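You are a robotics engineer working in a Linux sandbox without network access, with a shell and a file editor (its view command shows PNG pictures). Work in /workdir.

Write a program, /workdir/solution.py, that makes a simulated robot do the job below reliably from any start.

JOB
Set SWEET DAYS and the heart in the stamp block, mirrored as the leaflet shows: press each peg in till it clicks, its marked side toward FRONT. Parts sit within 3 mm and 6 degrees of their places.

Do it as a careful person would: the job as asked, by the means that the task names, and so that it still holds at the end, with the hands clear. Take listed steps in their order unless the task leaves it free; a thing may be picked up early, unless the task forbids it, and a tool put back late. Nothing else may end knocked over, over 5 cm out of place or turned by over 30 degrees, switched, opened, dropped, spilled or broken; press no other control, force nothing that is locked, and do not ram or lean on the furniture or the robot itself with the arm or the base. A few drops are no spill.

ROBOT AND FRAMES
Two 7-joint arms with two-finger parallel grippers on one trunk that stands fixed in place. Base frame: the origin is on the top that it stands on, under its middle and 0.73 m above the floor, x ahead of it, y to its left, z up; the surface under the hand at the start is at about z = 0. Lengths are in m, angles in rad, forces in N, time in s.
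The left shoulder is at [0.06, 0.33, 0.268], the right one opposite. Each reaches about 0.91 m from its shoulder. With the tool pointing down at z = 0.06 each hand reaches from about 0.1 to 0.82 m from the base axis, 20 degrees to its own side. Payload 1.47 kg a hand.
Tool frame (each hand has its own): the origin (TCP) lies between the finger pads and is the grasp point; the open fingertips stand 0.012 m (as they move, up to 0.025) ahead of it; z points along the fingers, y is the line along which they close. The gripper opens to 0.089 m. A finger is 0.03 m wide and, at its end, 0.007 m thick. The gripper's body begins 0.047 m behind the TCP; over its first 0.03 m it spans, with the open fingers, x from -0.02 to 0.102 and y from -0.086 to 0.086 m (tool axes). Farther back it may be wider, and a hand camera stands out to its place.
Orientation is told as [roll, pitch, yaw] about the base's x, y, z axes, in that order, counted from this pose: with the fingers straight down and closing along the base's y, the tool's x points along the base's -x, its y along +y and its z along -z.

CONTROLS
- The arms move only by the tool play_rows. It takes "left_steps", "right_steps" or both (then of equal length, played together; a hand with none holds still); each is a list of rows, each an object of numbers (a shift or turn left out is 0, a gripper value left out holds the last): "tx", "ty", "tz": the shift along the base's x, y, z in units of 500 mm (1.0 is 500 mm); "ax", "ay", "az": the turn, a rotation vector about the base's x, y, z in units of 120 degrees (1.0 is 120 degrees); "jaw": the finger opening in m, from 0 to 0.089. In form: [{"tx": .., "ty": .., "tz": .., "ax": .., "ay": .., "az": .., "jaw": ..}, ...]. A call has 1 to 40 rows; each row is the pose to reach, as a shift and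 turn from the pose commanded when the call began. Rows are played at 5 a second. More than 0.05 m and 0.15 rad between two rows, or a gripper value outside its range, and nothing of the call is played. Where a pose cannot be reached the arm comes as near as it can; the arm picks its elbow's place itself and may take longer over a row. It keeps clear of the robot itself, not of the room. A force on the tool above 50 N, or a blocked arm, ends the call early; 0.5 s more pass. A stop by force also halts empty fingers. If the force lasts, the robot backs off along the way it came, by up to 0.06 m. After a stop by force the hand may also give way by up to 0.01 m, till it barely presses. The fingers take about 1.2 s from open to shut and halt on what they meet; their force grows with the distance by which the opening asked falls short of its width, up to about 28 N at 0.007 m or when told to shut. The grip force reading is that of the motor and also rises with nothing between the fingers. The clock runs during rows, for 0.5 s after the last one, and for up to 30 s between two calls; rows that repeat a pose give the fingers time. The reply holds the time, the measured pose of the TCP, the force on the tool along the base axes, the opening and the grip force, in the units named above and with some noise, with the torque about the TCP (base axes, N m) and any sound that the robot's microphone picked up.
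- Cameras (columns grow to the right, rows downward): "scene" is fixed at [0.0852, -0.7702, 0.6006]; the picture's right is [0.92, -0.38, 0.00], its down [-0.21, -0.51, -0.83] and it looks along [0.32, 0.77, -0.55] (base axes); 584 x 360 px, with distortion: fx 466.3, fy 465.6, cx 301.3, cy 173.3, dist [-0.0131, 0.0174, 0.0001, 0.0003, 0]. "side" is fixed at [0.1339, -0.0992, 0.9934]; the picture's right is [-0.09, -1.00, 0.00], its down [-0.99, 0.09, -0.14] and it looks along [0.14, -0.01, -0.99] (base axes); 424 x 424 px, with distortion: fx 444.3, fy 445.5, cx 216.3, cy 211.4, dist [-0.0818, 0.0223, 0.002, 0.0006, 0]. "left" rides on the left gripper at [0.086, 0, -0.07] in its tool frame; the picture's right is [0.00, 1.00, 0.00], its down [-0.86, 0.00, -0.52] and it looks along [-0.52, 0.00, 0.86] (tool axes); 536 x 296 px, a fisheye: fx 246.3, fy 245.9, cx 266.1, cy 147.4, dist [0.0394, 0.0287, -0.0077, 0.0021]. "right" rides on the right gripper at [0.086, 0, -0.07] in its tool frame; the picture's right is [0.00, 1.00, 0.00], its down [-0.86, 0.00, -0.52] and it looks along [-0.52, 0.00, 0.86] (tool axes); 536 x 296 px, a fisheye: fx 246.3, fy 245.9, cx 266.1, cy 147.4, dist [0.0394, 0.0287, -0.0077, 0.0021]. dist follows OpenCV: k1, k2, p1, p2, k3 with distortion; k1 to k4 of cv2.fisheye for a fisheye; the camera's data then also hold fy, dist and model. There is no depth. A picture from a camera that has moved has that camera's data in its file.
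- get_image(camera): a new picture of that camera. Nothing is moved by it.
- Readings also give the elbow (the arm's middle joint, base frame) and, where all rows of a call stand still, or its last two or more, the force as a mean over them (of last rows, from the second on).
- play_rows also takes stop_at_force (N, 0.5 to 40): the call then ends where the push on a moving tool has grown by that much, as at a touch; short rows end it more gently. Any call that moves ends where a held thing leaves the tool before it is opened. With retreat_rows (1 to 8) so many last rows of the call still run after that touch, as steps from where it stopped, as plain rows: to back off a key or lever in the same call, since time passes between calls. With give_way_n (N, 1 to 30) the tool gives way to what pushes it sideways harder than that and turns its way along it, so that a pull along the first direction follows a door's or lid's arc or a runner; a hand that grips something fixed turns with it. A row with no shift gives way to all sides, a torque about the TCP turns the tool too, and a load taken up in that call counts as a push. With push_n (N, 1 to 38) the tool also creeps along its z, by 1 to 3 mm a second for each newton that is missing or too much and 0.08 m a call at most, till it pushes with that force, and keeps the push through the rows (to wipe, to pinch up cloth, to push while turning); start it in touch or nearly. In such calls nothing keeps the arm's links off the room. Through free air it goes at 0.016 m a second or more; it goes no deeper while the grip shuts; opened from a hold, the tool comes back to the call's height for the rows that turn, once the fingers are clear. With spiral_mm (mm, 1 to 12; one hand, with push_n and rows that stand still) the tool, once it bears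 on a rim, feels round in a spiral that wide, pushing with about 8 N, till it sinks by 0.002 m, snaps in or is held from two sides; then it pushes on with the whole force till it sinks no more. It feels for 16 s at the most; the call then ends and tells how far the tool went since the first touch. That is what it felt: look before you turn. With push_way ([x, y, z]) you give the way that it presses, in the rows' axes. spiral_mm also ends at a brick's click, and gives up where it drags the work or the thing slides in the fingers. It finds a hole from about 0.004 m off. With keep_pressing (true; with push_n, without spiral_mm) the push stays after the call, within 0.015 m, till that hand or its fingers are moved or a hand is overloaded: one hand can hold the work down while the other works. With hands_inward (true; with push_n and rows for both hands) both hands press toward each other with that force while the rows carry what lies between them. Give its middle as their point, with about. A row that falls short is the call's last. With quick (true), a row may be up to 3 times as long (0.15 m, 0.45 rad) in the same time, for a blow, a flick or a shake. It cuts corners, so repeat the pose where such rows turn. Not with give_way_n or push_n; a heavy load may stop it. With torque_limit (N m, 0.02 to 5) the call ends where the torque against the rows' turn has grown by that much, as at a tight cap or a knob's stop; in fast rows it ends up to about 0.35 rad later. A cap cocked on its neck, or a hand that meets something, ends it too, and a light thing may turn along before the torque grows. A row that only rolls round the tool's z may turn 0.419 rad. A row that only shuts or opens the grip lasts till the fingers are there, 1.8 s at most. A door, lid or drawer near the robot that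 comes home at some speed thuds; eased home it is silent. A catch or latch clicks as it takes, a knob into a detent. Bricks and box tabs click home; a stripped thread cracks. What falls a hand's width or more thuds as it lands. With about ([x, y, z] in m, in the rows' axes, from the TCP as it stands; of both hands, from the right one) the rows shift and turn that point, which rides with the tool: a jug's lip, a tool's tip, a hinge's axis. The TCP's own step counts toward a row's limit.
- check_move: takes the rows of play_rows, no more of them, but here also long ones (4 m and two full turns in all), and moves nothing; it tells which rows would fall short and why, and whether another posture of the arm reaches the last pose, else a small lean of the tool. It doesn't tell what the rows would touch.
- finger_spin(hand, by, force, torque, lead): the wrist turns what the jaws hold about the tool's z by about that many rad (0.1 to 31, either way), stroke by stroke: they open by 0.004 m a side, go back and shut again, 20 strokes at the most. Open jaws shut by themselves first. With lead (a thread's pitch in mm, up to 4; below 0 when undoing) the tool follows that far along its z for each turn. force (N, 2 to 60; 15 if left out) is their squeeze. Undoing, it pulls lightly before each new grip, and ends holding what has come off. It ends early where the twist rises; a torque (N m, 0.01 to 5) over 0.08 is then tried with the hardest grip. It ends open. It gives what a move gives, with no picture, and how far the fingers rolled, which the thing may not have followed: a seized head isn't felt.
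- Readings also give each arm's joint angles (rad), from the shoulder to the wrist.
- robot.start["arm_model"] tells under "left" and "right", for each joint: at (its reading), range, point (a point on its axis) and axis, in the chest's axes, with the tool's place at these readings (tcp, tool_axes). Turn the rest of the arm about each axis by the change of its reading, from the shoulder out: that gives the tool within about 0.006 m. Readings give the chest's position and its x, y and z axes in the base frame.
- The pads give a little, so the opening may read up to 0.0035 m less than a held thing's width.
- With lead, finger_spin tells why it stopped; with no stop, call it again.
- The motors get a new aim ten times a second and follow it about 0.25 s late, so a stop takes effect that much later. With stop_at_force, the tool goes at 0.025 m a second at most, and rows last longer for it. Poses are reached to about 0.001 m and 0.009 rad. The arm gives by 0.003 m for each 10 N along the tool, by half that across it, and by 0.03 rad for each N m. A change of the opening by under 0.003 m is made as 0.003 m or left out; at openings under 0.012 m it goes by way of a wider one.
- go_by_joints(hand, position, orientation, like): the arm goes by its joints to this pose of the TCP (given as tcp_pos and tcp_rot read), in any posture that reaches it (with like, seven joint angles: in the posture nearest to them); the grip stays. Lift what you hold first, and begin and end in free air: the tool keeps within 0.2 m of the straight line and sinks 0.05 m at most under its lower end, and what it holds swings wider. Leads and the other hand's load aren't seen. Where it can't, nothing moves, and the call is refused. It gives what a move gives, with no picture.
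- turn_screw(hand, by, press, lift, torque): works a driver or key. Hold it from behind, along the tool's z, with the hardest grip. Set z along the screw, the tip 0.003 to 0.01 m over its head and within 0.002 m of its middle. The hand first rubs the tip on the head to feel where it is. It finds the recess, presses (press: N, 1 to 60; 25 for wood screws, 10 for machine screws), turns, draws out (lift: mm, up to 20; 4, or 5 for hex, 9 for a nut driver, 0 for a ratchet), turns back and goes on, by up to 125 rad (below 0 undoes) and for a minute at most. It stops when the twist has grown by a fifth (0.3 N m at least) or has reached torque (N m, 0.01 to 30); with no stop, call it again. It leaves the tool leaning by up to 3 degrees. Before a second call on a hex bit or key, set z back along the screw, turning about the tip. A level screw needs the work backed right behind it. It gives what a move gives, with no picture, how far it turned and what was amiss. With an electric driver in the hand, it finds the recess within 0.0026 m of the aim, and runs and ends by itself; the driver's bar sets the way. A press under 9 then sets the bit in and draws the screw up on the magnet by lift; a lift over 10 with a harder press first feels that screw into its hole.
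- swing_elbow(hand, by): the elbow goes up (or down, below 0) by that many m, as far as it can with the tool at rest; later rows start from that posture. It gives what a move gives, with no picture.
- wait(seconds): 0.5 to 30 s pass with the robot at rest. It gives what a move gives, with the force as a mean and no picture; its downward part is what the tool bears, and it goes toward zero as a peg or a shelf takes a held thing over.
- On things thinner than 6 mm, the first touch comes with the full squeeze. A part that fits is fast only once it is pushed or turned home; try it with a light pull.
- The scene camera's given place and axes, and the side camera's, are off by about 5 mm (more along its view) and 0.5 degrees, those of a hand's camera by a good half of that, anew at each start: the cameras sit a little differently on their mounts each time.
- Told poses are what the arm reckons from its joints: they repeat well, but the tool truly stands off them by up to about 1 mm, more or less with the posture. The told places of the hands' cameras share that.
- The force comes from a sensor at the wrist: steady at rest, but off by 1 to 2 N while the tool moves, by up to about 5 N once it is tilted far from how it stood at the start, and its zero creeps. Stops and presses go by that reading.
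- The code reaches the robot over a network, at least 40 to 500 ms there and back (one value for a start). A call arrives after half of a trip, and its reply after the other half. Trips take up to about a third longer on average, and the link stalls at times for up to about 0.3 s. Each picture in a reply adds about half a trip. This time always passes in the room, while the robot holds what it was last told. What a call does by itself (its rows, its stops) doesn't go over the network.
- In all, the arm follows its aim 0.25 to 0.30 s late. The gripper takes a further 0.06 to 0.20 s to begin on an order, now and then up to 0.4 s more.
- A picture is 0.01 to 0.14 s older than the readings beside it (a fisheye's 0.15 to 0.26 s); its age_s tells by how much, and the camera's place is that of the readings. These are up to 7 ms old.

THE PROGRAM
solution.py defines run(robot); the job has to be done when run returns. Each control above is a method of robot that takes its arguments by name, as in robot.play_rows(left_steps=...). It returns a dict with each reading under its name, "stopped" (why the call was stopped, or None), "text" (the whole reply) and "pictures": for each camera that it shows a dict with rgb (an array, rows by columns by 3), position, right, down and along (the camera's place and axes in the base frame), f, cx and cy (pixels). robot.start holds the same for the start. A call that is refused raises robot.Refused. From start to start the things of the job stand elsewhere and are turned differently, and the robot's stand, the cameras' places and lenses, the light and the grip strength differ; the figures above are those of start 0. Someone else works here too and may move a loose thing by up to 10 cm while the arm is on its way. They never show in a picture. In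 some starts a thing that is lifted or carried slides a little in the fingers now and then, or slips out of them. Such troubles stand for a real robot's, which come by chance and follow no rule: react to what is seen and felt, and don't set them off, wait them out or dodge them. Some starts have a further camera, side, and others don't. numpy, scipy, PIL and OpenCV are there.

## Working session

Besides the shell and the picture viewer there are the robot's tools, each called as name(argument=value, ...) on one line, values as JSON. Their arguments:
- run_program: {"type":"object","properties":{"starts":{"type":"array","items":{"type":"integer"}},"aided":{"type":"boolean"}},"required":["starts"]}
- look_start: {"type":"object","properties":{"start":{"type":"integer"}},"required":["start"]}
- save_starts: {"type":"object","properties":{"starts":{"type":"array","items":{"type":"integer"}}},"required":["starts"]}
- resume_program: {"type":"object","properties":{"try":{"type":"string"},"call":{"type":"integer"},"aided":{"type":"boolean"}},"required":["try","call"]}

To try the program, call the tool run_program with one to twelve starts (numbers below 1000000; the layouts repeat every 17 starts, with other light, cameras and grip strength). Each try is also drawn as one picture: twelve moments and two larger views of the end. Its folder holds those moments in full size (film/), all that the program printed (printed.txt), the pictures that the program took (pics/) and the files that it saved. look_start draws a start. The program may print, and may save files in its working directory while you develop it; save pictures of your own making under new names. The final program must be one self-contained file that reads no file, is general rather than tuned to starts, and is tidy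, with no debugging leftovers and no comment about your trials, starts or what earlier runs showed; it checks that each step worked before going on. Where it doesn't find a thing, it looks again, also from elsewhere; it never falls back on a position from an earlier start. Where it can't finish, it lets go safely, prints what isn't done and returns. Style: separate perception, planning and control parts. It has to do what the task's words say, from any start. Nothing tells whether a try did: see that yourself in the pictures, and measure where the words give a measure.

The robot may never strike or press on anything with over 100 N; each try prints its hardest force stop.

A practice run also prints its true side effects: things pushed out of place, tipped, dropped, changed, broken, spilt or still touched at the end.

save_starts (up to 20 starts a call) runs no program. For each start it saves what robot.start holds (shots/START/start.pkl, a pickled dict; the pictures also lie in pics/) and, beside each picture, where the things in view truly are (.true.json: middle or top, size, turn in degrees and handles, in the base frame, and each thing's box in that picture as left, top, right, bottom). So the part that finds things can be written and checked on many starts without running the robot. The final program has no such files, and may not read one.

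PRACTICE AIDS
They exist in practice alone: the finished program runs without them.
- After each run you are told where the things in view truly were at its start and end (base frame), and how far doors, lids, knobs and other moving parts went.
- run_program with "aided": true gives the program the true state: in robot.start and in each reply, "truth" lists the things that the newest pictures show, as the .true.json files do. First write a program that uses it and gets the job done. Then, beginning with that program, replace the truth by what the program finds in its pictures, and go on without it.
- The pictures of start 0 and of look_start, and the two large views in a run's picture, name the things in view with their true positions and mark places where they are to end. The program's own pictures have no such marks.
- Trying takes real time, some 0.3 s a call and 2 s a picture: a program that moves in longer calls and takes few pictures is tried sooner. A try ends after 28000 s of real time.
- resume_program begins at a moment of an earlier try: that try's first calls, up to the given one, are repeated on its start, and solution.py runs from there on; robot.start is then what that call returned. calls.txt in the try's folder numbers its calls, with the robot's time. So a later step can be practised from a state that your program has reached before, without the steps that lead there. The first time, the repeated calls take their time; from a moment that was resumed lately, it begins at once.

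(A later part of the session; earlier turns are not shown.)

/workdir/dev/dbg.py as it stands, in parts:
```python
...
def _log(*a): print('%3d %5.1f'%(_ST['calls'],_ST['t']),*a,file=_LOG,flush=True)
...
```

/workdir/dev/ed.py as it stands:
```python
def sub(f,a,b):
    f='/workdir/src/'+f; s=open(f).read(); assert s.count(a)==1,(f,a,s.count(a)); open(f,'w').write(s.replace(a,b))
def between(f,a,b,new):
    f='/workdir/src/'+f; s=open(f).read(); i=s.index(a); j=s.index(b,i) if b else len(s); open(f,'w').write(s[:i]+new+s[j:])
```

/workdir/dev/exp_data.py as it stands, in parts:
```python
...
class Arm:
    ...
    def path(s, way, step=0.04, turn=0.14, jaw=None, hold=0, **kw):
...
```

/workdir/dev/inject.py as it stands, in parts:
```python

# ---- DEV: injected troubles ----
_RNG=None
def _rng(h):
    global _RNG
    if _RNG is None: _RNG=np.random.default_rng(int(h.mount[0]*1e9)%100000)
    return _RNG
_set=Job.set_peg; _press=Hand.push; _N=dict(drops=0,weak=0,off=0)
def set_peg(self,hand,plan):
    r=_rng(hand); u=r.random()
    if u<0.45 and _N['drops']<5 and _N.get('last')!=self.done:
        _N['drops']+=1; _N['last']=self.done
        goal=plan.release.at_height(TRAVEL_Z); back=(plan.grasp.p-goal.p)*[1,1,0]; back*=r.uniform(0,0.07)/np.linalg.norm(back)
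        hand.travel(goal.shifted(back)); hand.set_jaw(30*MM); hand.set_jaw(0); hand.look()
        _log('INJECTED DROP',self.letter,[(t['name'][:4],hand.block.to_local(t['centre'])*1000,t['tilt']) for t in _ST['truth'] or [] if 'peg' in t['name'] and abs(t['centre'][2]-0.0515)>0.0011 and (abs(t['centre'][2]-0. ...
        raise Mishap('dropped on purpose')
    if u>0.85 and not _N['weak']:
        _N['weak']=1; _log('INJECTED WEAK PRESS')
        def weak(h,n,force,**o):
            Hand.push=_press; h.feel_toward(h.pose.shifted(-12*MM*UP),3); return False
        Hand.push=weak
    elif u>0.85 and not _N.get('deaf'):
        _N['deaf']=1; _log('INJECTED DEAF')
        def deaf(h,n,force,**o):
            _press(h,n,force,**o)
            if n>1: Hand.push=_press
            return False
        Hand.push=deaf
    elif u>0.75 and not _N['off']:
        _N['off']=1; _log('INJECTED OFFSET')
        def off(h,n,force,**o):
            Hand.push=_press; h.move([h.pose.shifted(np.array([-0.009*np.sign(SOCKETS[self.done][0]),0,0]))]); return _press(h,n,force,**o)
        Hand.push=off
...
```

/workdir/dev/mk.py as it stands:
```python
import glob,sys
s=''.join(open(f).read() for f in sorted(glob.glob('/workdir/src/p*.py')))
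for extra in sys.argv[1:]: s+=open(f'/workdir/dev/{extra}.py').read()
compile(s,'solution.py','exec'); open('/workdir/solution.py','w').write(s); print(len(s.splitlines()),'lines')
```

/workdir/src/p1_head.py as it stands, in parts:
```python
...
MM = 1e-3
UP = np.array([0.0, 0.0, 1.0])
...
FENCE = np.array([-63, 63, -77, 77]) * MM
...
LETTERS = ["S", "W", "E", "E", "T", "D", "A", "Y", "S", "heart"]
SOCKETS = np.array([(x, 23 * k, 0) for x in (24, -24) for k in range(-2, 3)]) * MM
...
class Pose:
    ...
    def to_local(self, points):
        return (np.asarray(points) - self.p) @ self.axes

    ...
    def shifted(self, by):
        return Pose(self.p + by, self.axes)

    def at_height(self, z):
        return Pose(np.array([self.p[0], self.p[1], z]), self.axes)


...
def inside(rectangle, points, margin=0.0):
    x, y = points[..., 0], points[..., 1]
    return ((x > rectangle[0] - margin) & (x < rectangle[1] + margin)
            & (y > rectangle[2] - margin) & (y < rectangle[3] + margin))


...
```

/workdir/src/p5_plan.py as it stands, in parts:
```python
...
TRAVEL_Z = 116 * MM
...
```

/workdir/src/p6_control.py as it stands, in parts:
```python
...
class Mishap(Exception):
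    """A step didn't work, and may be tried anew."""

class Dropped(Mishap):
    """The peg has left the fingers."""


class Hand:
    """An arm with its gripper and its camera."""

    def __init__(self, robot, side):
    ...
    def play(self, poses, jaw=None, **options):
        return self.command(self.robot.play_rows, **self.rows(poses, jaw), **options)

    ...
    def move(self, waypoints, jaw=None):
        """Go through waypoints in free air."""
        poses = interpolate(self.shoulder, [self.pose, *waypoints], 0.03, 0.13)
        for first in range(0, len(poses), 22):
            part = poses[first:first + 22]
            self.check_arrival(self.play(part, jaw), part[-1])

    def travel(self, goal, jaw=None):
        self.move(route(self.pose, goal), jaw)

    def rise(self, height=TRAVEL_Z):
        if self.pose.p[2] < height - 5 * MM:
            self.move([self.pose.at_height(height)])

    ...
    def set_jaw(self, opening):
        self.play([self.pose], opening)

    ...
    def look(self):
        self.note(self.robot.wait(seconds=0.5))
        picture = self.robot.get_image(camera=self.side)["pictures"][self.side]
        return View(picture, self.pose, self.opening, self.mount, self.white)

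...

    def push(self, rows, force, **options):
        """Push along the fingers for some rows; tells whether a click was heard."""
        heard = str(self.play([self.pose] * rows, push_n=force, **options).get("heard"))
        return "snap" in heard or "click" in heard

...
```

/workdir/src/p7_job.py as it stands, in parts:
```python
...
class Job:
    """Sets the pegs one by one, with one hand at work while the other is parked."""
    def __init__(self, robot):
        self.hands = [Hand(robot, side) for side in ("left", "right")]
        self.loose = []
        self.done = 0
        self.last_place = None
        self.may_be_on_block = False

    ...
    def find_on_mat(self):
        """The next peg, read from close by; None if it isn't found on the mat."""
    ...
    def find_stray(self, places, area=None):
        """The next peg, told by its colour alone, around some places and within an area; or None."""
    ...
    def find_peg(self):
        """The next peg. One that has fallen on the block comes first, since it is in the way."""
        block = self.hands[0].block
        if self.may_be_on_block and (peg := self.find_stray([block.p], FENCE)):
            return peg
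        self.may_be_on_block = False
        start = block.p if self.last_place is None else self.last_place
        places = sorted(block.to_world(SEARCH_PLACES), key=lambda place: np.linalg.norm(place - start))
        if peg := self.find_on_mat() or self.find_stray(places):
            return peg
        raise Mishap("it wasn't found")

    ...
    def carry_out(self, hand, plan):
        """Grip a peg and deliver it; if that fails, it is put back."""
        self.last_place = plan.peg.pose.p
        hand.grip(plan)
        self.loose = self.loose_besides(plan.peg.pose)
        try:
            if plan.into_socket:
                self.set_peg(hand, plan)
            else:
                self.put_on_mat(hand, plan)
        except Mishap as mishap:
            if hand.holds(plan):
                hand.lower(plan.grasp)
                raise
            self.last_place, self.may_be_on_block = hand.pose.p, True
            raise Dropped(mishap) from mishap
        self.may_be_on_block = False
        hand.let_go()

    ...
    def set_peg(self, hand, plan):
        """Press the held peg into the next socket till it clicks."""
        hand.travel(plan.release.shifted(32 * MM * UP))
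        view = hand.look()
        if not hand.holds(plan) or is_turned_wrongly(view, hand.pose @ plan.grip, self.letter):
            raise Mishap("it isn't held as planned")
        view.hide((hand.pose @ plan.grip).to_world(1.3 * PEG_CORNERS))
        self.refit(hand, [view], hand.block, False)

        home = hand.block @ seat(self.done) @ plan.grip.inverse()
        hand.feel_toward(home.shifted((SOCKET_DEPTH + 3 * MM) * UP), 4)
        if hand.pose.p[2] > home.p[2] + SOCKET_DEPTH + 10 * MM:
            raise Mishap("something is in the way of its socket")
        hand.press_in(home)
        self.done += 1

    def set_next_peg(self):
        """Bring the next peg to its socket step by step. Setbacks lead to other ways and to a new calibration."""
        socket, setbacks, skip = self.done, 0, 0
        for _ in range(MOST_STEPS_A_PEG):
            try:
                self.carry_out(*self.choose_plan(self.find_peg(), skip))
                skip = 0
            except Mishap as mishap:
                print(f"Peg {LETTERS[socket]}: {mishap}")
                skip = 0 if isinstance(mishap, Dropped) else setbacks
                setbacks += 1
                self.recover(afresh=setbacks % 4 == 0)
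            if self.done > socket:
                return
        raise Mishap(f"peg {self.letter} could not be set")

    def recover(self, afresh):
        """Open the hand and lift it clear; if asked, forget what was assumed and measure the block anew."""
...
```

run_program(starts=[51,58,63,65], aided=true)

```text
start 51: the program ran to its end; ended at 1137 s after 737 calls; force stops 0; side effects: none; picture: runs/013_start51/film.png
truly, at the start (base frame, m): pink letter peg middle [0.38, 0.13, 0.032], turned 0.0 degrees; teal letter peg middle [0.25, -0.24, 0.032], turned -90.0 degrees; yellow letter peg middle [0.25, 0.04, 0.032], turned -90.0 degrees; yellow letter peg middle [0.369, -0.319, 0.027], turned -92.0 degrees; purple letter peg middle [0.25, -0.33, 0.032], turned -180.0 degrees; blue letter peg middle [0.315, 0.085, 0.032], turned -90.0 degrees; orange letter peg middle [0.38, -0.24, 0.032], turned -75.0 degrees; green letter peg middle [0.25, 0.13, 0.032], turned -110.0 degrees; pink letter peg middle [0.38, 0.04, 0.032], turned -90.0 degrees; red heart peg middle [0.315, -0.285, 0.032], turned -90.0 degrees; stamp block middle [0.31, -0.1, 0.033], turned -90.0 degrees; grey project board middle [0.33, -0.1, 0.014], turned -90.0 degrees; stamp leaflet middle [0.615, -0.1, 0.133], turned -90.0 degrees; wooden heart middle [0.449, -0.56, 0.009], turned -75.0 degrees; teal t-shirt middle [0.288, -0.6, 0.033], its own corners (two of the hem, then the upper outer ends) [[0.209, -0.547, 0.002], [0.385, -0.526, 0.005], [0.355, -0.595, 0.001], [0.267, -0.603, 0.001]], the middle of its top edge [0.353, -0.617, 0.002], 18% lying open
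truly, at the end (base frame, m): pink letter peg middle [0.334, -0.146, 0.051], turned -90.0 degrees; teal letter peg middle [0.25, -0.24, 0.032], turned -90.0 degrees; yellow letter peg middle [0.25, 0.04, 0.032], turned -90.0 degrees; yellow letter peg middle [0.369, -0.319, 0.027], turned -92.0 degrees; purple letter peg middle [0.25, -0.33, 0.032], turned -180.0 degrees; blue letter peg middle [0.315, 0.085, 0.032], turned -90.0 degrees; orange letter peg middle [0.38, -0.24, 0.032], turned -75.0 degrees; green letter peg middle [0.25, 0.13, 0.032], turned -110.0 degrees; pink letter peg middle [0.371, 0.06, 0.032], turned -180.0 degrees; red heart peg middle [0.315, -0.285, 0.032], turned -90.0 degrees; teal t-shirt middle [0.288, -0.6, 0.033], its own corners (two of the hem, then the upper outer ends) [[0.209, -0.547, 0.002], [0.385, -0.526, 0.005], [0.355, -0.595, 0.001], [0.267, -0.603, 0.001]], the middle of its top edge [0.353, -0.617, 0.002], 18% lying open; wooden heart middle [0.449, -0.56, 0.009], turned -75.0 degrees; stamp block middle [0.31, -0.1, 0.033], turned -90.0 degrees; grey project board middle [0.33, -0.1, 0.014], turned -90.0 degrees; stamp leaflet middle [0.615, -0.1, 0.133], turned -90.0 degrees
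Peg S: the left hand didn't arrive: stopped in row 6 (left hand): the held thing left the tool; the commanded pose is now the measured one
Peg S: the left hand didn't arrive: out of reach
Peg S: dropped on purpose
Peg S: the right hand didn't arrive: out of reach
Peg S: something is in the way of its socket
Peg S: something is in the way of its socket
Peg S: something is in the way of its socket
Peg S: something is in the way of its socket
Peg S: something is in the way of its socket
Peg S: something is in the way of its socket
Peg S: something is in the way of its socket
Peg S: something is in the way of its socket
Peg S: something is in the way of its socket
Peg S: something is in the way of its socket
Not done: peg S could not be set. Still to set: S W E E T D A Y S heart

start 58: the program ran to its end; ended at 9038 s after 5937 calls; force stops 0; side effects: none; picture: runs/013_start58/film.png
truly, at the start (base frame, m): pink letter peg middle [0.446, 0.226, 0.027], turned -41.0 degrees; teal letter peg middle [0.3, -0.14, 0.032], turned -90.0 degrees; yellow letter peg middle [0.31, 0.154, 0.027], turned -17.0 degrees; yellow letter peg middle [0.447, -0.217, 0.027], turned 91.0 degrees; purple letter peg middle [0.3, -0.23, 0.032], turned -180.0 degrees; blue letter peg middle [0.365, 0.185, 0.032], turned -90.0 degrees; orange letter peg middle [0.43, -0.14, 0.032], turned -75.0 degrees; green letter peg middle [0.3, 0.23, 0.032], turned -110.0 degrees; pink letter peg middle [0.43, 0.14, 0.032], turned -90.0 degrees; red heart peg middle [0.365, -0.185, 0.032], turned -90.0 degrees; stamp block middle [0.36, 0.0, 0.033], turned -90.0 degrees; grey project board middle [0.38, 0.0, 0.014], turned -90.0 degrees; stamp leaflet middle [0.657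, -0.021, 0.133], turned -89.0 degrees
truly, at the end (base frame, m): pink letter peg middle [0.423, 0.262, 0.027], turned -51.0 degrees; teal letter peg middle [0.384, -0.022, 0.051], turned -90.0 degrees; yellow letter peg middle [0.31, 0.154, 0.027], turned -17.0 degrees; yellow letter peg middle [0.447, -0.217, 0.027], turned 91.0 degrees; purple letter peg middle [0.376, -0.259, 0.032], turned -173.0 degrees; blue letter peg middle [0.365, 0.185, 0.032], turned -90.0 degrees; orange letter peg middle [0.43, -0.14, 0.032], turned -75.0 degrees; green letter peg middle [0.3, 0.23, 0.032], turned -110.0 degrees; pink letter peg middle [0.384, -0.045, 0.052], turned -90.0 degrees; red heart peg middle [0.365, -0.185, 0.032], turned -90.0 degrees; teal t-shirt middle [0.337, -0.5, 0.032], its own corners (two of the hem, then the upper outer ends) [[0.256, -0.444, 0.001], [0.434, -0.426, 0.005], [0.405, -0.495, 0.001], [0.316, -0.503, 0.001]], the middle of its top edge [0.402, -0.517, 0.002], 19% lying open; wooden heart middle [0.499, -0.46, 0.009], turned -75.0 degrees; window handle middle [0.094, 0.729, 0.377], turned to 0.0 degrees (shut 0.0, open 90.0)
truly, parts that move: window handle turns from 0 (shut) to 90 (open) degrees: 0 at the start, 0 to 0 on the way, 0 at the end
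Peg S: dropped on purpose
Peg W: the right hand didn't arrive: out of reach
Peg W: the right hand didn't arrive: out of reach
Peg W: it wasn't found
Peg W: it wasn't found
Peg W: it wasn't found
Peg W: it wasn't found
Peg W: it wasn't found
Peg W: it wasn't found
Peg W: it wasn't found
Peg W: it wasn't found
Peg W: it wasn't found
Peg W: it wasn't found
Peg W: it wasn't found
Peg W: it wasn't found
Peg W: it wasn't found
Peg W: it wasn't found
Peg W: it wasn't found
Peg W: it wasn't found
Peg W: the fingers didn't close on the peg
Peg W: it wasn't found
Peg W: it wasn't found
Peg W: it wasn't found
Not done: peg W could not be set. Still to set: W E E T D A Y S heart

start 63: the program ran to its end; ended at 3585 s after 2369 calls; force stops 0; side effects: none; picture: runs/013_start63/film.png
truly, at the start (base frame, m): pink letter peg middle [0.43, 0.23, 0.032], turned 0.0 degrees; teal letter peg middle [0.3, -0.14, 0.032], turned -90.0 degrees; yellow letter peg middle [0.319, 0.157, 0.027], turned 129.0 degrees; yellow letter peg middle [0.43, -0.23, 0.032], turned 90.0 degrees; purple letter peg middle [0.3, -0.23, 0.032], turned -180.0 degrees; blue letter peg middle [0.365, 0.185, 0.032], turned -90.0 degrees; orange letter peg middle [0.43, -0.14, 0.032], turned -75.0 degrees; green letter peg middle [0.3, 0.23, 0.032], turned -110.0 degrees; pink letter peg middle [0.426, 0.147, 0.027], turned -21.0 degrees; red heart peg middle [0.365, -0.203, 0.027], turned 160.0 degrees; stamp block middle [0.36, 0.0, 0.033], turned -90.0 degrees; grey project board middle [0.38, 0.0, 0.014], turned -90.0 degrees; stamp leaflet middle [0.666, 0.019, 0.133], turned -91.0 degrees
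truly, at the end (base frame, m): pink letter peg middle [0.383, -0.046, 0.051], turned -90.0 degrees; teal letter peg middle [0.383, -0.023, 0.051], turned -91.0 degrees; yellow letter peg middle [0.386, -0.001, 0.054], turned -91.0 degrees; yellow letter peg middle [0.386, 0.022, 0.053], turned -90.0 degrees; purple letter peg middle [0.3, -0.23, 0.032], turned 180.0 degrees; blue letter peg middle [0.365, 0.185, 0.032], turned -90.0 degrees; orange letter peg middle [0.43, -0.14, 0.032], turned -75.0 degrees; green letter peg middle [0.3, 0.23, 0.032], turned -108.0 degrees; pink letter peg middle [0.426, 0.147, 0.027], turned -21.0 degrees; red heart peg middle [0.365, -0.203, 0.027], turned 160.0 degrees; teal t-shirt middle [0.338, -0.5, 0.033], its own corners (two of the hem, then the upper outer ends) [[0.259, -0.447, 0.002], [0.434, -0.427, 0.005], [0.405, -0.495, 0.001], [0.316, -0.503, 0.001]], the middle of its top edge [0.402, -0.517, 0.002], 18% lying open; wooden heart middle [0.499, -0.46, 0.009], turned -75.0 degrees
Peg E: dropped on purpose
Peg E: the right hand didn't arrive: stopped in row 11 (right hand): the held thing left the tool; the commanded pose is now the measured one
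Peg E: the right hand didn't arrive: stopped in row 9 (right hand): the held thing left the tool; the commanded pose is now the measured one
Peg E: dropped on purpose
Peg E: the left hand didn't arrive: out of reach
Peg E: the fingers didn't close on the peg
Peg E: the fingers met something on their way down
Peg E: the fingers didn't close on the peg
Peg E: the fingers met something on their way down
Peg E: the fingers didn't close on the peg
Peg E: the fingers met something on their way down
Peg E: the fingers met something on their way down
Peg E: the fingers didn't close on the peg
Peg E: the fingers didn't close on the peg
Peg E: the fingers didn't close on the peg
Peg E: the fingers didn't close on the peg
Peg E: the fingers didn't close on the peg
Peg E: the fingers met something on their way down
Peg E: the fingers met something on their way down
Peg E: the fingers didn't close on the peg
Peg E: the fingers didn't close on the peg
Peg E: the fingers didn't close on the peg
Not done: peg E could not be set. Still to set: E T D A Y S heart

start 65: the program ran to its end; ended at 3437 s after 2268 calls; force stops 0; side effects: none; picture: runs/013_start65/film.png
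truly, at the start (base frame, m): pink letter peg middle [0.38, 0.33, 0.032], turned 0.0 degrees; teal letter peg middle [0.25, -0.04, 0.032], turned -90.0 degrees; yellow letter peg middle [0.25, 0.24, 0.032], turned -90.0 degrees; yellow letter peg middle [0.38, -0.13, 0.032], turned 90.0 degrees; purple letter peg middle [0.25, -0.13, 0.032], turned -180.0 degrees; blue letter peg middle [0.315, 0.285, 0.032], turned -90.0 degrees; orange letter peg middle [0.385, -0.059, 0.027], turned -160.0 degrees; green letter peg middle [0.25, 0.33, 0.032], turned -110.0 degrees; pink letter peg middle [0.38, 0.24, 0.032], turned -90.0 degrees; red heart peg middle [0.299, -0.091, 0.027], turned 39.0 degrees; stamp leaflet middle [0.606, 0.071, 0.133], turned -89.0 degrees; stamp block middle [0.31, 0.1, 0.033], turned -90.0 degrees; grey project board middle [0.33, 0.1, 0.014], turned -90.0 degrees
truly, at the end (base frame, m): pink letter peg middle [0.321, -0.01, 0.027], turned -167.0 degrees; teal letter peg middle [0.336, 0.078, 0.052], turned -90.0 degrees; yellow letter peg middle [0.25, 0.24, 0.032], turned -90.0 degrees; yellow letter peg middle [0.38, -0.13, 0.032], turned 90.0 degrees; purple letter peg middle [0.25, -0.13, 0.032], turned -180.0 degrees; blue letter peg middle [0.315, 0.285, 0.032], turned -90.0 degrees; orange letter peg middle [0.385, -0.059, 0.027], turned -160.0 degrees; green letter peg middle [0.25, 0.33, 0.032], turned -110.0 degrees; pink letter peg middle [0.335, 0.055, 0.053], turned -90.0 degrees; red heart peg middle [0.299, -0.091, 0.027], turned 39.0 degrees; teal t-shirt middle [0.288, -0.4, 0.033], its own corners (two of the hem, then the upper outer ends) [[0.209, -0.347, 0.002], [0.384, -0.326, 0.005], [0.355, -0.395, 0.001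], [0.267, -0.403, 0.001]], the middle of its top edge [0.352, -0.417, 0.002], 18% lying open; wooden heart middle [0.449, -0.36, 0.009], turned -75.0 degrees; stamp block middle [0.309, 0.101, 0.033], turned -90.0 degrees; grey project board middle [0.33, 0.1, 0.014], turned -90.0 degrees
Peg S: dropped on purpose
Peg W: the right hand didn't arrive: stopped in row 6 (right hand): the held thing left the tool; the commanded pose is now the measured one
Peg W: the right hand didn't arrive: out of reach
Peg W: the fingers didn't close on the peg
Peg W: the fingers didn't close on the peg
Peg W: the fingers didn't close on the peg
Peg W: the fingers didn't close on the peg
Peg W: the fingers didn't close on the peg
Peg W: the fingers met something on their way down
Peg W: the fingers didn't close on the peg
Peg W: the fingers didn't close on the peg
Peg W: the fingers met something on their way down
Peg W: the fingers didn't close on the peg
Peg W: the fingers didn't close on the peg
Peg W: the fingers didn't close on the peg
Peg W: the fingers didn't close on the peg
Peg W: the fingers didn't close on the peg
Peg W: the fingers didn't close on the peg
Peg W: the fingers didn't close on the peg
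Peg W: the fingers met something on their way down
Peg W: the fingers didn't close on the peg
Peg W: the fingers didn't close on the peg
Peg W: the fingers didn't close on the peg
Peg W: the fingers didn't close on the peg
Peg W: the fingers didn't close on the peg
Not done: peg W could not be set. Still to set: W E E T D A Y S heart
```

```bash
cd /workdir; F() { sed -e 's/ elb \[[^]]*\] q \[[^]]*\]//' -e 's/  */ /g' | cut -c1-200; }; for k in 51 58 63 65; do echo == $k; grep -m1 -B8 -A2 "out of reach" runs/013_start$k/log.txt | F; done; echo; grep -A9 "DROP S" runs/013_start51/log.txt | F; grep -m2 -B6 -A1 "out of reach" runs/013_start51/log.txt | tail -8 | F
```

```text
== 51
 74 114.9 survey left 10 ['A', 'S', 'E', 'Y', 'S', 'D', 'E', 'T', 'W', 'heart']
 77 119.3 inspect left S -> S stands [380.6 129.8 31.5] yaw 0 | true pink d[-0.6 0.2 0.5] yaw 0.0 tilt 0
 78 119.3 TAKE left S grasp [375.6 129.8 57. ] h0 t-0 tw32 release [ 333.9 -140.7 77. ] h-90 t0 tw-30
 84 130.3 held [ 333.9 -145.7 83.7] | true pink d[0.1 1.7 0.3] yaw -90.0 tilt 1
 84 130.3 block [ 309.9 -100. 47. ] -0.11 agree 0.96
 86 133.4 play_rows left [ 334.3 -141.1 86.1] F [ 0. -0.3 0.3] w18.0 the force on the tool changed by as much as 
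 90 139.3 play_rows left [ 334. -141.2 91.2] F [-0.1 -0.4 1. ] w0.0 the force on the tool changed by as much as 
 91 143.0 play_rows left [ 334.4 -142. 90.8] F [-9.1 13.8 32.6] w0.0 
 92 143.8 MISHAP the left hand didn't arrive: out of reach
 92 143.8 DROPPED 
 94 146.5 MISHAP the left hand didn't arrive: out of reach
== 58
148 223.1 inspect right W -> W stands [ 301.5 -139.7 31.5] yaw -91 | true teal d[-1.5 -0.3 0.5] yaw -90.0 tilt 0
149 223.1 TAKE right W grasp [ 301.6 -134.7 57. ] h89 t0 tw50 release [386.2 -18.8 77. ] h90 t0 tw46
152 229.3 INJECTED WEAK PRESS
155 232.6 held [386.6 -23.8 83.3] | true teal d[-0.6 -0.2 -0.3] yaw -90.0 tilt 1
155 232.6 block [362.1 -1. 47. ] -0.07 agree 0.99
157 235.5 play_rows right [386.2 -19. 86.3] F [-0.5 -0.5 -0.6] w17.9 the force on the tool changed by as much as 
161 240.8 play_rows right [386.2 -18.1 99.8] F [-0.5 0. -0.2] w0.0 the force on the tool changed by as much as 
162 244.3 play_rows right [402.4 -15.6 72.6] F [12.7 -4.3 32.5] w0.0 
163 245.6 MISHAP the right hand didn't arrive: out of reach
163 245.6 DROPPED 
170 254.1 survey left 8 ['E', 'A', 'S', 'Y', 'D', 'E', 'heart', 'T']
== 63
346 576.5 survey left 7 ['E', 'S', 'E', 'Y', 'D', 'heart', 'T']
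349 580.4 inspect left E -> E stands [419.6 264.4 31.5] yaw -111 | true yell d[-0.6 -0.4 0.5] yaw -111.0 tilt 0
350 580.4 TAKE left E grasp [421.4 269. 57. ] h-111 t-0 tw-102 release [384.1 28.8 77. ] h-89 t0 tw-47
353 590.2 INJECTED OFFSET
356 594.4 held [384.3 24.4 83.4] | true yell d[-0.3 -1.4 -0.4] yaw -90.0 tilt 0
356 594.4 block [360.6 0.6 47. ] 0.56 agree 0.99
359 614.8 play_rows left [374.9 28.2 86.2] F [-1.4 0.3 8.6] w17.9 [[-0.0005, -0.0002, -0.0003]] 
364 625.3 play_rows left [392.8 27.7 89.2] F [-0.6 10.1 32.3] w0.0 
365 626.2 MISHAP the left hand didn't arrive: out of reach
365 626.2 DROPPED 
376 642.6 strays around [360.6 0.6 47. ] 0.31 [387.1 22.3 51.9] tilt 56 | true yell d[ 0.9 -0.3 1.1] yaw -89.0 tilt 54; 0.20 [ 431.2 -140.1 31.4] tilt 6 | true oran d[-1.2 0.1 0.6] yaw -75.0 tilt 0;
== 65
119 191.3 survey right 9 ['heart', 'A', 'heart', 'E', 'W', 'T', 'E', 'Y', 'D']
122 195.1 inspect right W -> W stands [273.9 -7.8 31.5] yaw -92 | true teal d[ 0.1 -1.2 0.5] yaw -90.0 tilt 0
123 195.1 TAKE right W grasp [274.1 -2.8 57. ] h88 t0 tw31 release [333.7 82.3 77. ] h90 t0 tw34
126 201.6 INJECTED OFFSET
129 204.9 held [334.2 77.8 83.2] | true teal d[-0.2 0.2 -0.2] yaw -90.0 tilt 2
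129 204.9 block [309.6 100.4 47. ] 0.02 agree 0.99
132 225.4 play_rows right [323.9 83.6 85.7] F [ 0. -3. 9.6] w17.9 [[-0.0009, 0.0004, -0.0003]] 
137 235.8 play_rows right [341.9 83.7 89.6] F [ 2.2 -11.7 32. ] w0.0 
138 236.7 MISHAP the right hand didn't arrive: out of reach
138 236.7 DROPPED 
145 245.3 survey left 8 ['A', 'heart', 'E', 'Y', 'D', 'heart', 'E', 'T']

181 285.9 INJECTED DROP S [('pink', array([ 37.2, -51. , 9. ]), 90)]
181 285.9 MISHAP dropped on purpose
181 285.9 DROPPED 
187 293.6 survey right 9 ['E', 'E', 'T', 'W', 'A', 'heart', 'D', 'Y', 'S']
196 306.6 strays around [ 309.9 -100. 47. ] 0.81 [ 347.3 -150.1 56.4] tilt 91 | true pink d[-0.3 -0.9 -0.4] yaw 117.0 tilt 90;
206 324.6 strays around [ 347.3 -150.1 56.4] 0.76 [ 347.8 -150.4 57.3] tilt 90 | true pink d[-0.8 -0.6 -1.3] yaw 117.0 tilt 90; 0.60 [ 434.3 -213.3 29.2] tilt 84 | true pink d[ 0.7 -0.7 -2.2] yaw 98.0
207 324.6 TAKE right S grasp [ 347.8 -150.4 78.6] h25 t0 tw-6 release [371.1 37.9 48.8] h50 t0 tw0
212 338.4 play_rows right [370.9 38.1 49.5] F [0.7 0.5 1.2] w18.0 the force on the tool changed by as much as 
218 345.6 survey right 10 ['S', 'E', 'E', 'A', 'T', 'W', 'heart', 'D', 'Y', 'S']
221 349.3 inspect right S -> S lies [ 434.1 -213.7 27. ] yaw 97 | true pink d[ 0.9 -0.3 -0. ] yaw 98.0 tilt 90
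 84 130.3 block [ 309.9 -100. 47. ] -0.11 agree 0.96
 86 133.4 play_rows left [ 334.3 -141.1 86.1] F [ 0. -0.3 0.3] w18.0 the force on the tool changed by as much as 
 90 139.3 play_rows left [ 334. -141.2 91.2] F [-0.1 -0.4 1. ] w0.0 the force on the tool changed by as much as 
 91 143.0 play_rows left [ 334.4 -142. 90.8] F [-9.1 13.8 32.6] w0.0 
 92 143.8 MISHAP the left hand didn't arrive: out of reach
 92 143.8 DROPPED 
 94 146.5 MISHAP the left hand didn't arrive: out of reach
 99 152.1 survey right 9 ['E', 'E', 'S', 'T', 'A', 'W', 'heart', 'D', 'Y']
```

```bash
cd /workdir
python - <<'E'
import sys; sys.path.insert(0,'dev')
from ed import *
f='p6_control.py'
between(f,'    def push(',None,'''    def push(self, force):
        """Push the held peg down, feeling for the socket; gives whether it clicked and how far it sank."""
        reply = self.play([self.pose], push_n=force, spiral_mm=4)
        went = reply.get(f"the {self.side} tool went since the first touch", np.zeros(3))
        return any(sound in str(reply.get("heard")) for sound in ("snap", "click")), -went[2]

    def press_in(self):
        """Press the held peg into the socket under it; tells whether it clicked.

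        A peg that is part way in would lift the block, so only one that stays on the rim is taken back."""
        clicked, sank = self.push(22)
        if not clicked and sank < 1.5 * MM:
            self.play([self.pose.shifted(10 * MM * UP)])
            raise Mishap("it didn't find its socket")
        return clicked or self.push(35)[0]
''')
sub(f,'''class Dropped(Mishap):
    """The peg has left the fingers."""
''','''class Dropped(Mishap):
    """The peg has left the fingers."""


class Stuck(Exception):
    """The job can't be finished."""
''')
f='p7_job.py'
sub(f,'''        hand.press_in(home)
''','''        if not hand.press_in():
            self.unclicked.append(self.letter)
''')
sub(f,'''        self.done = 0
''','''        self.done = 0
        self.unclicked = []
''')
sub(f,'''        if peg := self.find_on_mat() or self.find_stray(places):
            return peg
        raise Mishap("it wasn't found")''','''        for _ in range(2):
            if peg := self.find_on_mat() or self.find_stray(places):
                return peg
            self.recover(afresh=True)
        raise Stuck(f"peg {self.letter} wasn't found")''')
sub(f,'raise Mishap(f"peg {self.letter} could not be set")','raise Stuck(f"peg {self.letter} could not be set")')
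sub(f,'''    except Mishap as mishap:
        print(f"Not done: {mishap}. Still to set: {' '.join(LETTERS[job.done:])}")
''','''    except (Mishap, Stuck) as trouble:
        print(f"Not done: {trouble}. Still to set: {' '.join(LETTERS[job.done:])}")
    if job.unclicked:
        print(f"Pressed in, but no click was heard: {' '.join(job.unclicked)}")
''')
open('dev/inject.py','w').write('''

# ---- DEV: injected troubles ----
_RNG=None
def _rng(h):
    global _RNG
    if _RNG is None: _RNG=np.random.default_rng(int(h.mount[0]*1e9)%100000)
    return _RNG
_set=Job.set_peg; _press=Hand.push; _N=dict(drops=0,weak=0,off=0)
def set_peg(self,hand,plan):
    r=_rng(hand); u=r.random()
    if u<0.6 and _N['drops']<6 and _N.get('last')!=self.done:
        _N['drops']+=1; _N['last']=self.done
        goal=plan.release.at_height(TRAVEL_Z); back=(plan.grasp.p-goal.p)*[1,1,0]; back*=r.uniform(0,0.07)/np.linalg.norm(back)
        low=r.random()<0.5
        hand.travel(plan.release.shifted(UP*r.uniform(12,38)*MM) if low else goal.shifted(back)); hand.set_jaw(30*MM); hand.rise(); hand.set_jaw(0); hand.look()
        _log('INJECTED DROP',self.letter,'low' if low else 'high',[(t['name'][:4],(hand.block.to_local(t['centre'])*1000).round().tolist(),t['tilt']) for t in _ST['truth'] or [] if 'peg' in t['name'] and abs(t['centre'][2]-0.0515)>0.0011 and (abs(t['centre'][2]-0.0295)>0.003 or inside(FENCE,hand.block.to_local(t['centre']),0.02))])
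        raise Mishap('dropped on purpose')
    if u>0.88 and not _N['weak']:
        _N['weak']=1; _log('INJECTED WEAK PRESS')
        def weak(h,force):
            Hand.push=_press; h.play([h.pose]*6,push_n=6); return False,0.003
        Hand.push=weak
    elif u>0.78 and not _N['off']:
        _N['off']=1; _log('INJECTED OFFSET')
        def off(h,force):
            Hand.push=_press; h.move([h.pose.shifted(np.array([-0.009*np.sign(SOCKETS[self.done][0]),0,0]))]); return _press(h,force)
        Hand.push=off
    _set(self,hand,plan)
Job.set_peg=set_peg
''')
E
python dev/mk.py dbg inject
```

```text
1454 lines
```

run_program(starts=[51,58,63,65], aided=true)

```text
start 51: the program ran to its end; ended at 1007 s after 627 calls; force stops 0; side effects: none; picture: runs/014_start51/film.png
truly, at the start (base frame, m): pink letter peg middle [0.38, 0.13, 0.032], turned 0.0 degrees; teal letter peg middle [0.25, -0.24, 0.032], turned -90.0 degrees; yellow letter peg middle [0.25, 0.04, 0.032], turned -90.0 degrees; yellow letter peg middle [0.369, -0.319, 0.027], turned -92.0 degrees; purple letter peg middle [0.25, -0.33, 0.032], turned -180.0 degrees; blue letter peg middle [0.315, 0.085, 0.032], turned -90.0 degrees; orange letter peg middle [0.38, -0.24, 0.032], turned -75.0 degrees; green letter peg middle [0.25, 0.13, 0.032], turned -110.0 degrees; pink letter peg middle [0.38, 0.04, 0.032], turned -90.0 degrees; red heart peg middle [0.315, -0.285, 0.032], turned -90.0 degrees; stamp block middle [0.31, -0.1, 0.033], turned -90.0 degrees; grey project board middle [0.33, -0.1, 0.014], turned -90.0 degrees; stamp leaflet middle [0.615, -0.1, 0.133], turned -90.0 degrees; wooden heart middle [0.449, -0.56, 0.009], turned -75.0 degrees; teal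 t-shirt middle [0.288, -0.6, 0.033], its own corners (two of the hem, then the upper outer ends) [[0.209, -0.547, 0.002], [0.385, -0.526, 0.005], [0.355, -0.595, 0.001], [0.267, -0.603, 0.001]], the middle of its top edge [0.353, -0.617, 0.002], 18% lying open
truly, at the end (base frame, m): pink letter peg middle [0.285, -0.076, 0.051], turned -90.0 degrees; teal letter peg middle [0.333, -0.122, 0.052], turned -90.0 degrees; yellow letter peg middle [0.333, -0.099, 0.051], turned -90.0 degrees; yellow letter peg middle [0.333, -0.076, 0.051], turned -90.0 degrees; purple letter peg middle [0.333, -0.053, 0.051], turned -90.0 degrees; blue letter peg middle [0.285, -0.145, 0.051], turned -90.0 degrees; orange letter peg middle [0.285, -0.122, 0.051], turned -90.0 degrees; green letter peg middle [0.285, -0.099, 0.051], turned -90.0 degrees; pink letter peg middle [0.333, -0.145, 0.051], turned -90.0 degrees; red heart peg middle [0.285, -0.053, 0.051], turned -90.0 degrees; teal t-shirt middle [0.288, -0.6, 0.033], its own corners (two of the hem, then the upper outer ends) [[0.209, -0.547, 0.002], [0.385, -0.526, 0.005], [0.355, -0.595, 0.001], [0.267, -0.603, 0.001]], the middle of its top edge [0.353, -0.617, 0.002], 18% lying open; wooden heart middle [0.449, -0.56, 0.009], turned -75.0 degrees; stamp block middle [0.309, -0.099, 0.033], turned -90.0 degrees; grey project board middle [0.33, -0.1, 0.014], turned -90.0 degrees; stamp leaflet middle [0.615, -0.1, 0.133], turned -90.0 degrees
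Peg W: dropped on purpose
Peg E: it didn't find its socket
Peg T: dropped on purpose
Peg Y: dropped on purpose
Peg S: dropped on purpose
Peg heart: dropped on purpose
Peg heart: the fingers didn't close on the peg

start 58: the program ran to its end; ended at 991 s after 625 calls; force stops 0; side effects: none; picture: runs/014_start58/film.png
truly, at the start (base frame, m): pink letter peg middle [0.446, 0.226, 0.027], turned -41.0 degrees; teal letter peg middle [0.3, -0.14, 0.032], turned -90.0 degrees; yellow letter peg middle [0.31, 0.154, 0.027], turned -17.0 degrees; yellow letter peg middle [0.447, -0.217, 0.027], turned 91.0 degrees; purple letter peg middle [0.3, -0.23, 0.032], turned -180.0 degrees; blue letter peg middle [0.365, 0.185, 0.032], turned -90.0 degrees; orange letter peg middle [0.43, -0.14, 0.032], turned -75.0 degrees; green letter peg middle [0.3, 0.23, 0.032], turned -110.0 degrees; pink letter peg middle [0.43, 0.14, 0.032], turned -90.0 degrees; red heart peg middle [0.365, -0.185, 0.032], turned -90.0 degrees; stamp block middle [0.36, 0.0, 0.033], turned -90.0 degrees; grey project board middle [0.38, 0.0, 0.014], turned -90.0 degrees; stamp leaflet middle [0.657, -0.021, 0.133], turned -89.0 degrees
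truly, at the end (base frame, m): pink letter peg middle [0.335, 0.024, 0.051], turned -90.0 degrees; teal letter peg middle [0.383, -0.022, 0.051], turned -90.0 degrees; yellow letter peg middle [0.383, 0.001, 0.051], turned -90.0 degrees; yellow letter peg middle [0.383, 0.024, 0.051], turned -90.0 degrees; purple letter peg middle [0.383, 0.047, 0.051], turned -90.0 degrees; blue letter peg middle [0.335, -0.045, 0.052], turned -90.0 degrees; orange letter peg middle [0.335, -0.022, 0.051], turned -91.0 degrees; green letter peg middle [0.335, 0.001, 0.051], turned -90.0 degrees; pink letter peg middle [0.383, -0.045, 0.052], turned -91.0 degrees; red heart peg middle [0.335, 0.047, 0.051], turned -90.0 degrees; teal t-shirt middle [0.338, -0.5, 0.033], its own corners (two of the hem, then the upper outer ends) [[0.259, -0.447, 0.002], [0.434, -0.427, 0.005], [0.405, -0.495, 0.001], [0.316, -0.503, 0.001]], the middle of its top edge [0.402, -0.517, 0.002], 18% lying open; wooden heart middle [0.499, -0.46, 0.009], turned -75.0 degrees; window handle middle [0.094, 0.729, 0.377], turned to 0.0 degrees (shut 0.0, open 90.0)
truly, parts that move: window handle turns from 0 (shut) to 90 (open) degrees: 0 at the start, 0 to 0 on the way, 0 at the end
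Peg S: dropped on purpose
Peg W: it didn't find its socket
Peg E: dropped on purpose
Peg E: dropped on purpose
Peg T: dropped on purpose
Peg heart: dropped on purpose

start 63: the program ran to its end; ended at 1478 s after 903 calls; force stops 0; side effects: none; picture: runs/014_start63/film.png
truly, at the start (base frame, m): pink letter peg middle [0.43, 0.23, 0.032], turned 0.0 degrees; teal letter peg middle [0.3, -0.14, 0.032], turned -90.0 degrees; yellow letter peg middle [0.319, 0.157, 0.027], turned 129.0 degrees; yellow letter peg middle [0.43, -0.23, 0.032], turned 90.0 degrees; purple letter peg middle [0.3, -0.23, 0.032], turned -180.0 degrees; blue letter peg middle [0.365, 0.185, 0.032], turned -90.0 degrees; orange letter peg middle [0.43, -0.14, 0.032], turned -75.0 degrees; green letter peg middle [0.3, 0.23, 0.032], turned -110.0 degrees; pink letter peg middle [0.426, 0.147, 0.027], turned -21.0 degrees; red heart peg middle [0.365, -0.203, 0.027], turned 160.0 degrees; stamp block middle [0.36, 0.0, 0.033], turned -90.0 degrees; grey project board middle [0.38, 0.0, 0.014], turned -90.0 degrees; stamp leaflet middle [0.666, 0.019, 0.133], turned -91.0 degrees
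truly, at the end (base frame, m): pink letter peg middle [0.383, -0.046, 0.052], turned -90.0 degrees; teal letter peg middle [0.383, -0.023, 0.053], turned -88.0 degrees; yellow letter peg middle [0.42, 0.262, 0.032], turned 172.0 degrees; yellow letter peg middle [0.386, 0.001, 0.052], turned -90.0 degrees; purple letter peg middle [0.3, -0.23, 0.032], turned 180.0 degrees; blue letter peg middle [0.365, 0.185, 0.032], turned -90.0 degrees; orange letter peg middle [0.43, -0.14, 0.032], turned -75.0 degrees; green letter peg middle [0.3, 0.23, 0.032], turned -110.0 degrees; pink letter peg middle [0.421, 0.179, 0.027], turned -64.0 degrees; red heart peg middle [0.365, -0.203, 0.027], turned 160.0 degrees; teal t-shirt middle [0.338, -0.5, 0.033], its own corners (two of the hem, then the upper outer ends) [[0.259, -0.447, 0.002], [0.434, -0.427, 0.005], [0.405, -0.495, 0.001], [0.316, -0.503, 0.001]], the middle of its top edge [0.402, -0.517, 0.002], 18% lying open; wooden heart middle [0.499, -0.46, 0.009], turned -75.0 degrees
Peg S: dropped on purpose
Peg W: dropped on purpose
Peg W: the fingers didn't close on the peg
Peg E: dropped on purpose
Peg E: the fingers met something on their way down
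Peg E: the fingers didn't close on the peg
Peg E: the fingers met something on their way down
Peg E: the left hand didn't arrive: stopped in row 12 (left hand): the held thing left the tool; the commanded pose is now the measured one
Peg E: the fingers met something on their way down
Peg E: the fingers didn't close on the peg
Peg E: the fingers didn't close on the peg
Peg E: something is in the way of its socket
Peg E: something is in the way of its socket
Peg E: something is in the way of its socket
Peg E: something is in the way of its socket
Peg E: something is in the way of its socket
Peg E: something is in the way of its socket
Peg E: something is in the way of its socket
Peg E: something is in the way of its socket
Peg E: something is in the way of its socket
Not done: peg E could not be set. Still to set: E E T D A Y S heart

start 65: the program ran to its end; ended at 1245 s after 737 calls; force stops 0; side effects: none; picture: runs/014_start65/film.png
truly, at the start (base frame, m): pink letter peg middle [0.38, 0.33, 0.032], turned 0.0 degrees; teal letter peg middle [0.25, -0.04, 0.032], turned -90.0 degrees; yellow letter peg middle [0.25, 0.24, 0.032], turned -90.0 degrees; yellow letter peg middle [0.38, -0.13, 0.032], turned 90.0 degrees; purple letter peg middle [0.25, -0.13, 0.032], turned -180.0 degrees; blue letter peg middle [0.315, 0.285, 0.032], turned -90.0 degrees; orange letter peg middle [0.385, -0.059, 0.027], turned -160.0 degrees; green letter peg middle [0.25, 0.33, 0.032], turned -110.0 degrees; pink letter peg middle [0.38, 0.24, 0.032], turned -90.0 degrees; red heart peg middle [0.299, -0.091, 0.027], turned 39.0 degrees; stamp leaflet middle [0.606, 0.071, 0.133], turned -89.0 degrees; stamp block middle [0.31, 0.1, 0.033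], turned -90.0 degrees; grey project board middle [0.33, 0.1, 0.014], turned -90.0 degrees
truly, at the end (base frame, m): pink letter peg middle [0.286, 0.123, 0.051], turned -90.0 degrees; teal letter peg middle [0.335, 0.077, 0.052], turned -90.0 degrees; yellow letter peg middle [0.334, 0.123, 0.051], turned -89.0 degrees; yellow letter peg middle [0.334, 0.1, 0.051], turned -90.0 degrees; purple letter peg middle [0.334, 0.146, 0.051], turned -90.0 degrees; blue letter peg middle [0.287, 0.054, 0.051], turned -90.0 degrees; orange letter peg middle [0.287, 0.077, 0.051], turned -91.0 degrees; green letter peg middle [0.286, 0.1, 0.051], turned -90.0 degrees; pink letter peg middle [0.335, 0.054, 0.051], turned -89.0 degrees; red heart peg middle [0.286, 0.146, 0.051], turned -89.0 degrees; teal t-shirt middle [0.288, -0.4, 0.033], its own corners (two of the hem, then the upper outer ends) [[0.209, -0.347, 0.002], [0.384, -0.326, 0.005], [0.355, -0.395, 0.001], [0.267, -0.403, 0.001]], the middle of its top edge [0.352, -0.417, 0.002], 18% lying open; wooden heart middle [0.449, -0.36, 0.009], turned -75.0 degrees; stamp block middle [0.31, 0.1, 0.033], turned -90.0 degrees; grey project board middle [0.33, 0.1, 0.014], turned -90.0 degrees
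Peg S: it didn't find its socket
Peg S: dropped on purpose
Peg W: the right hand didn't arrive: stopped in row 7 (right hand): the held thing left the tool; the commanded pose is now the measured one
Peg E: dropped on purpose
Peg D: dropped on purpose
Peg S: dropped on purpose
Peg heart: dropped on purpose
```

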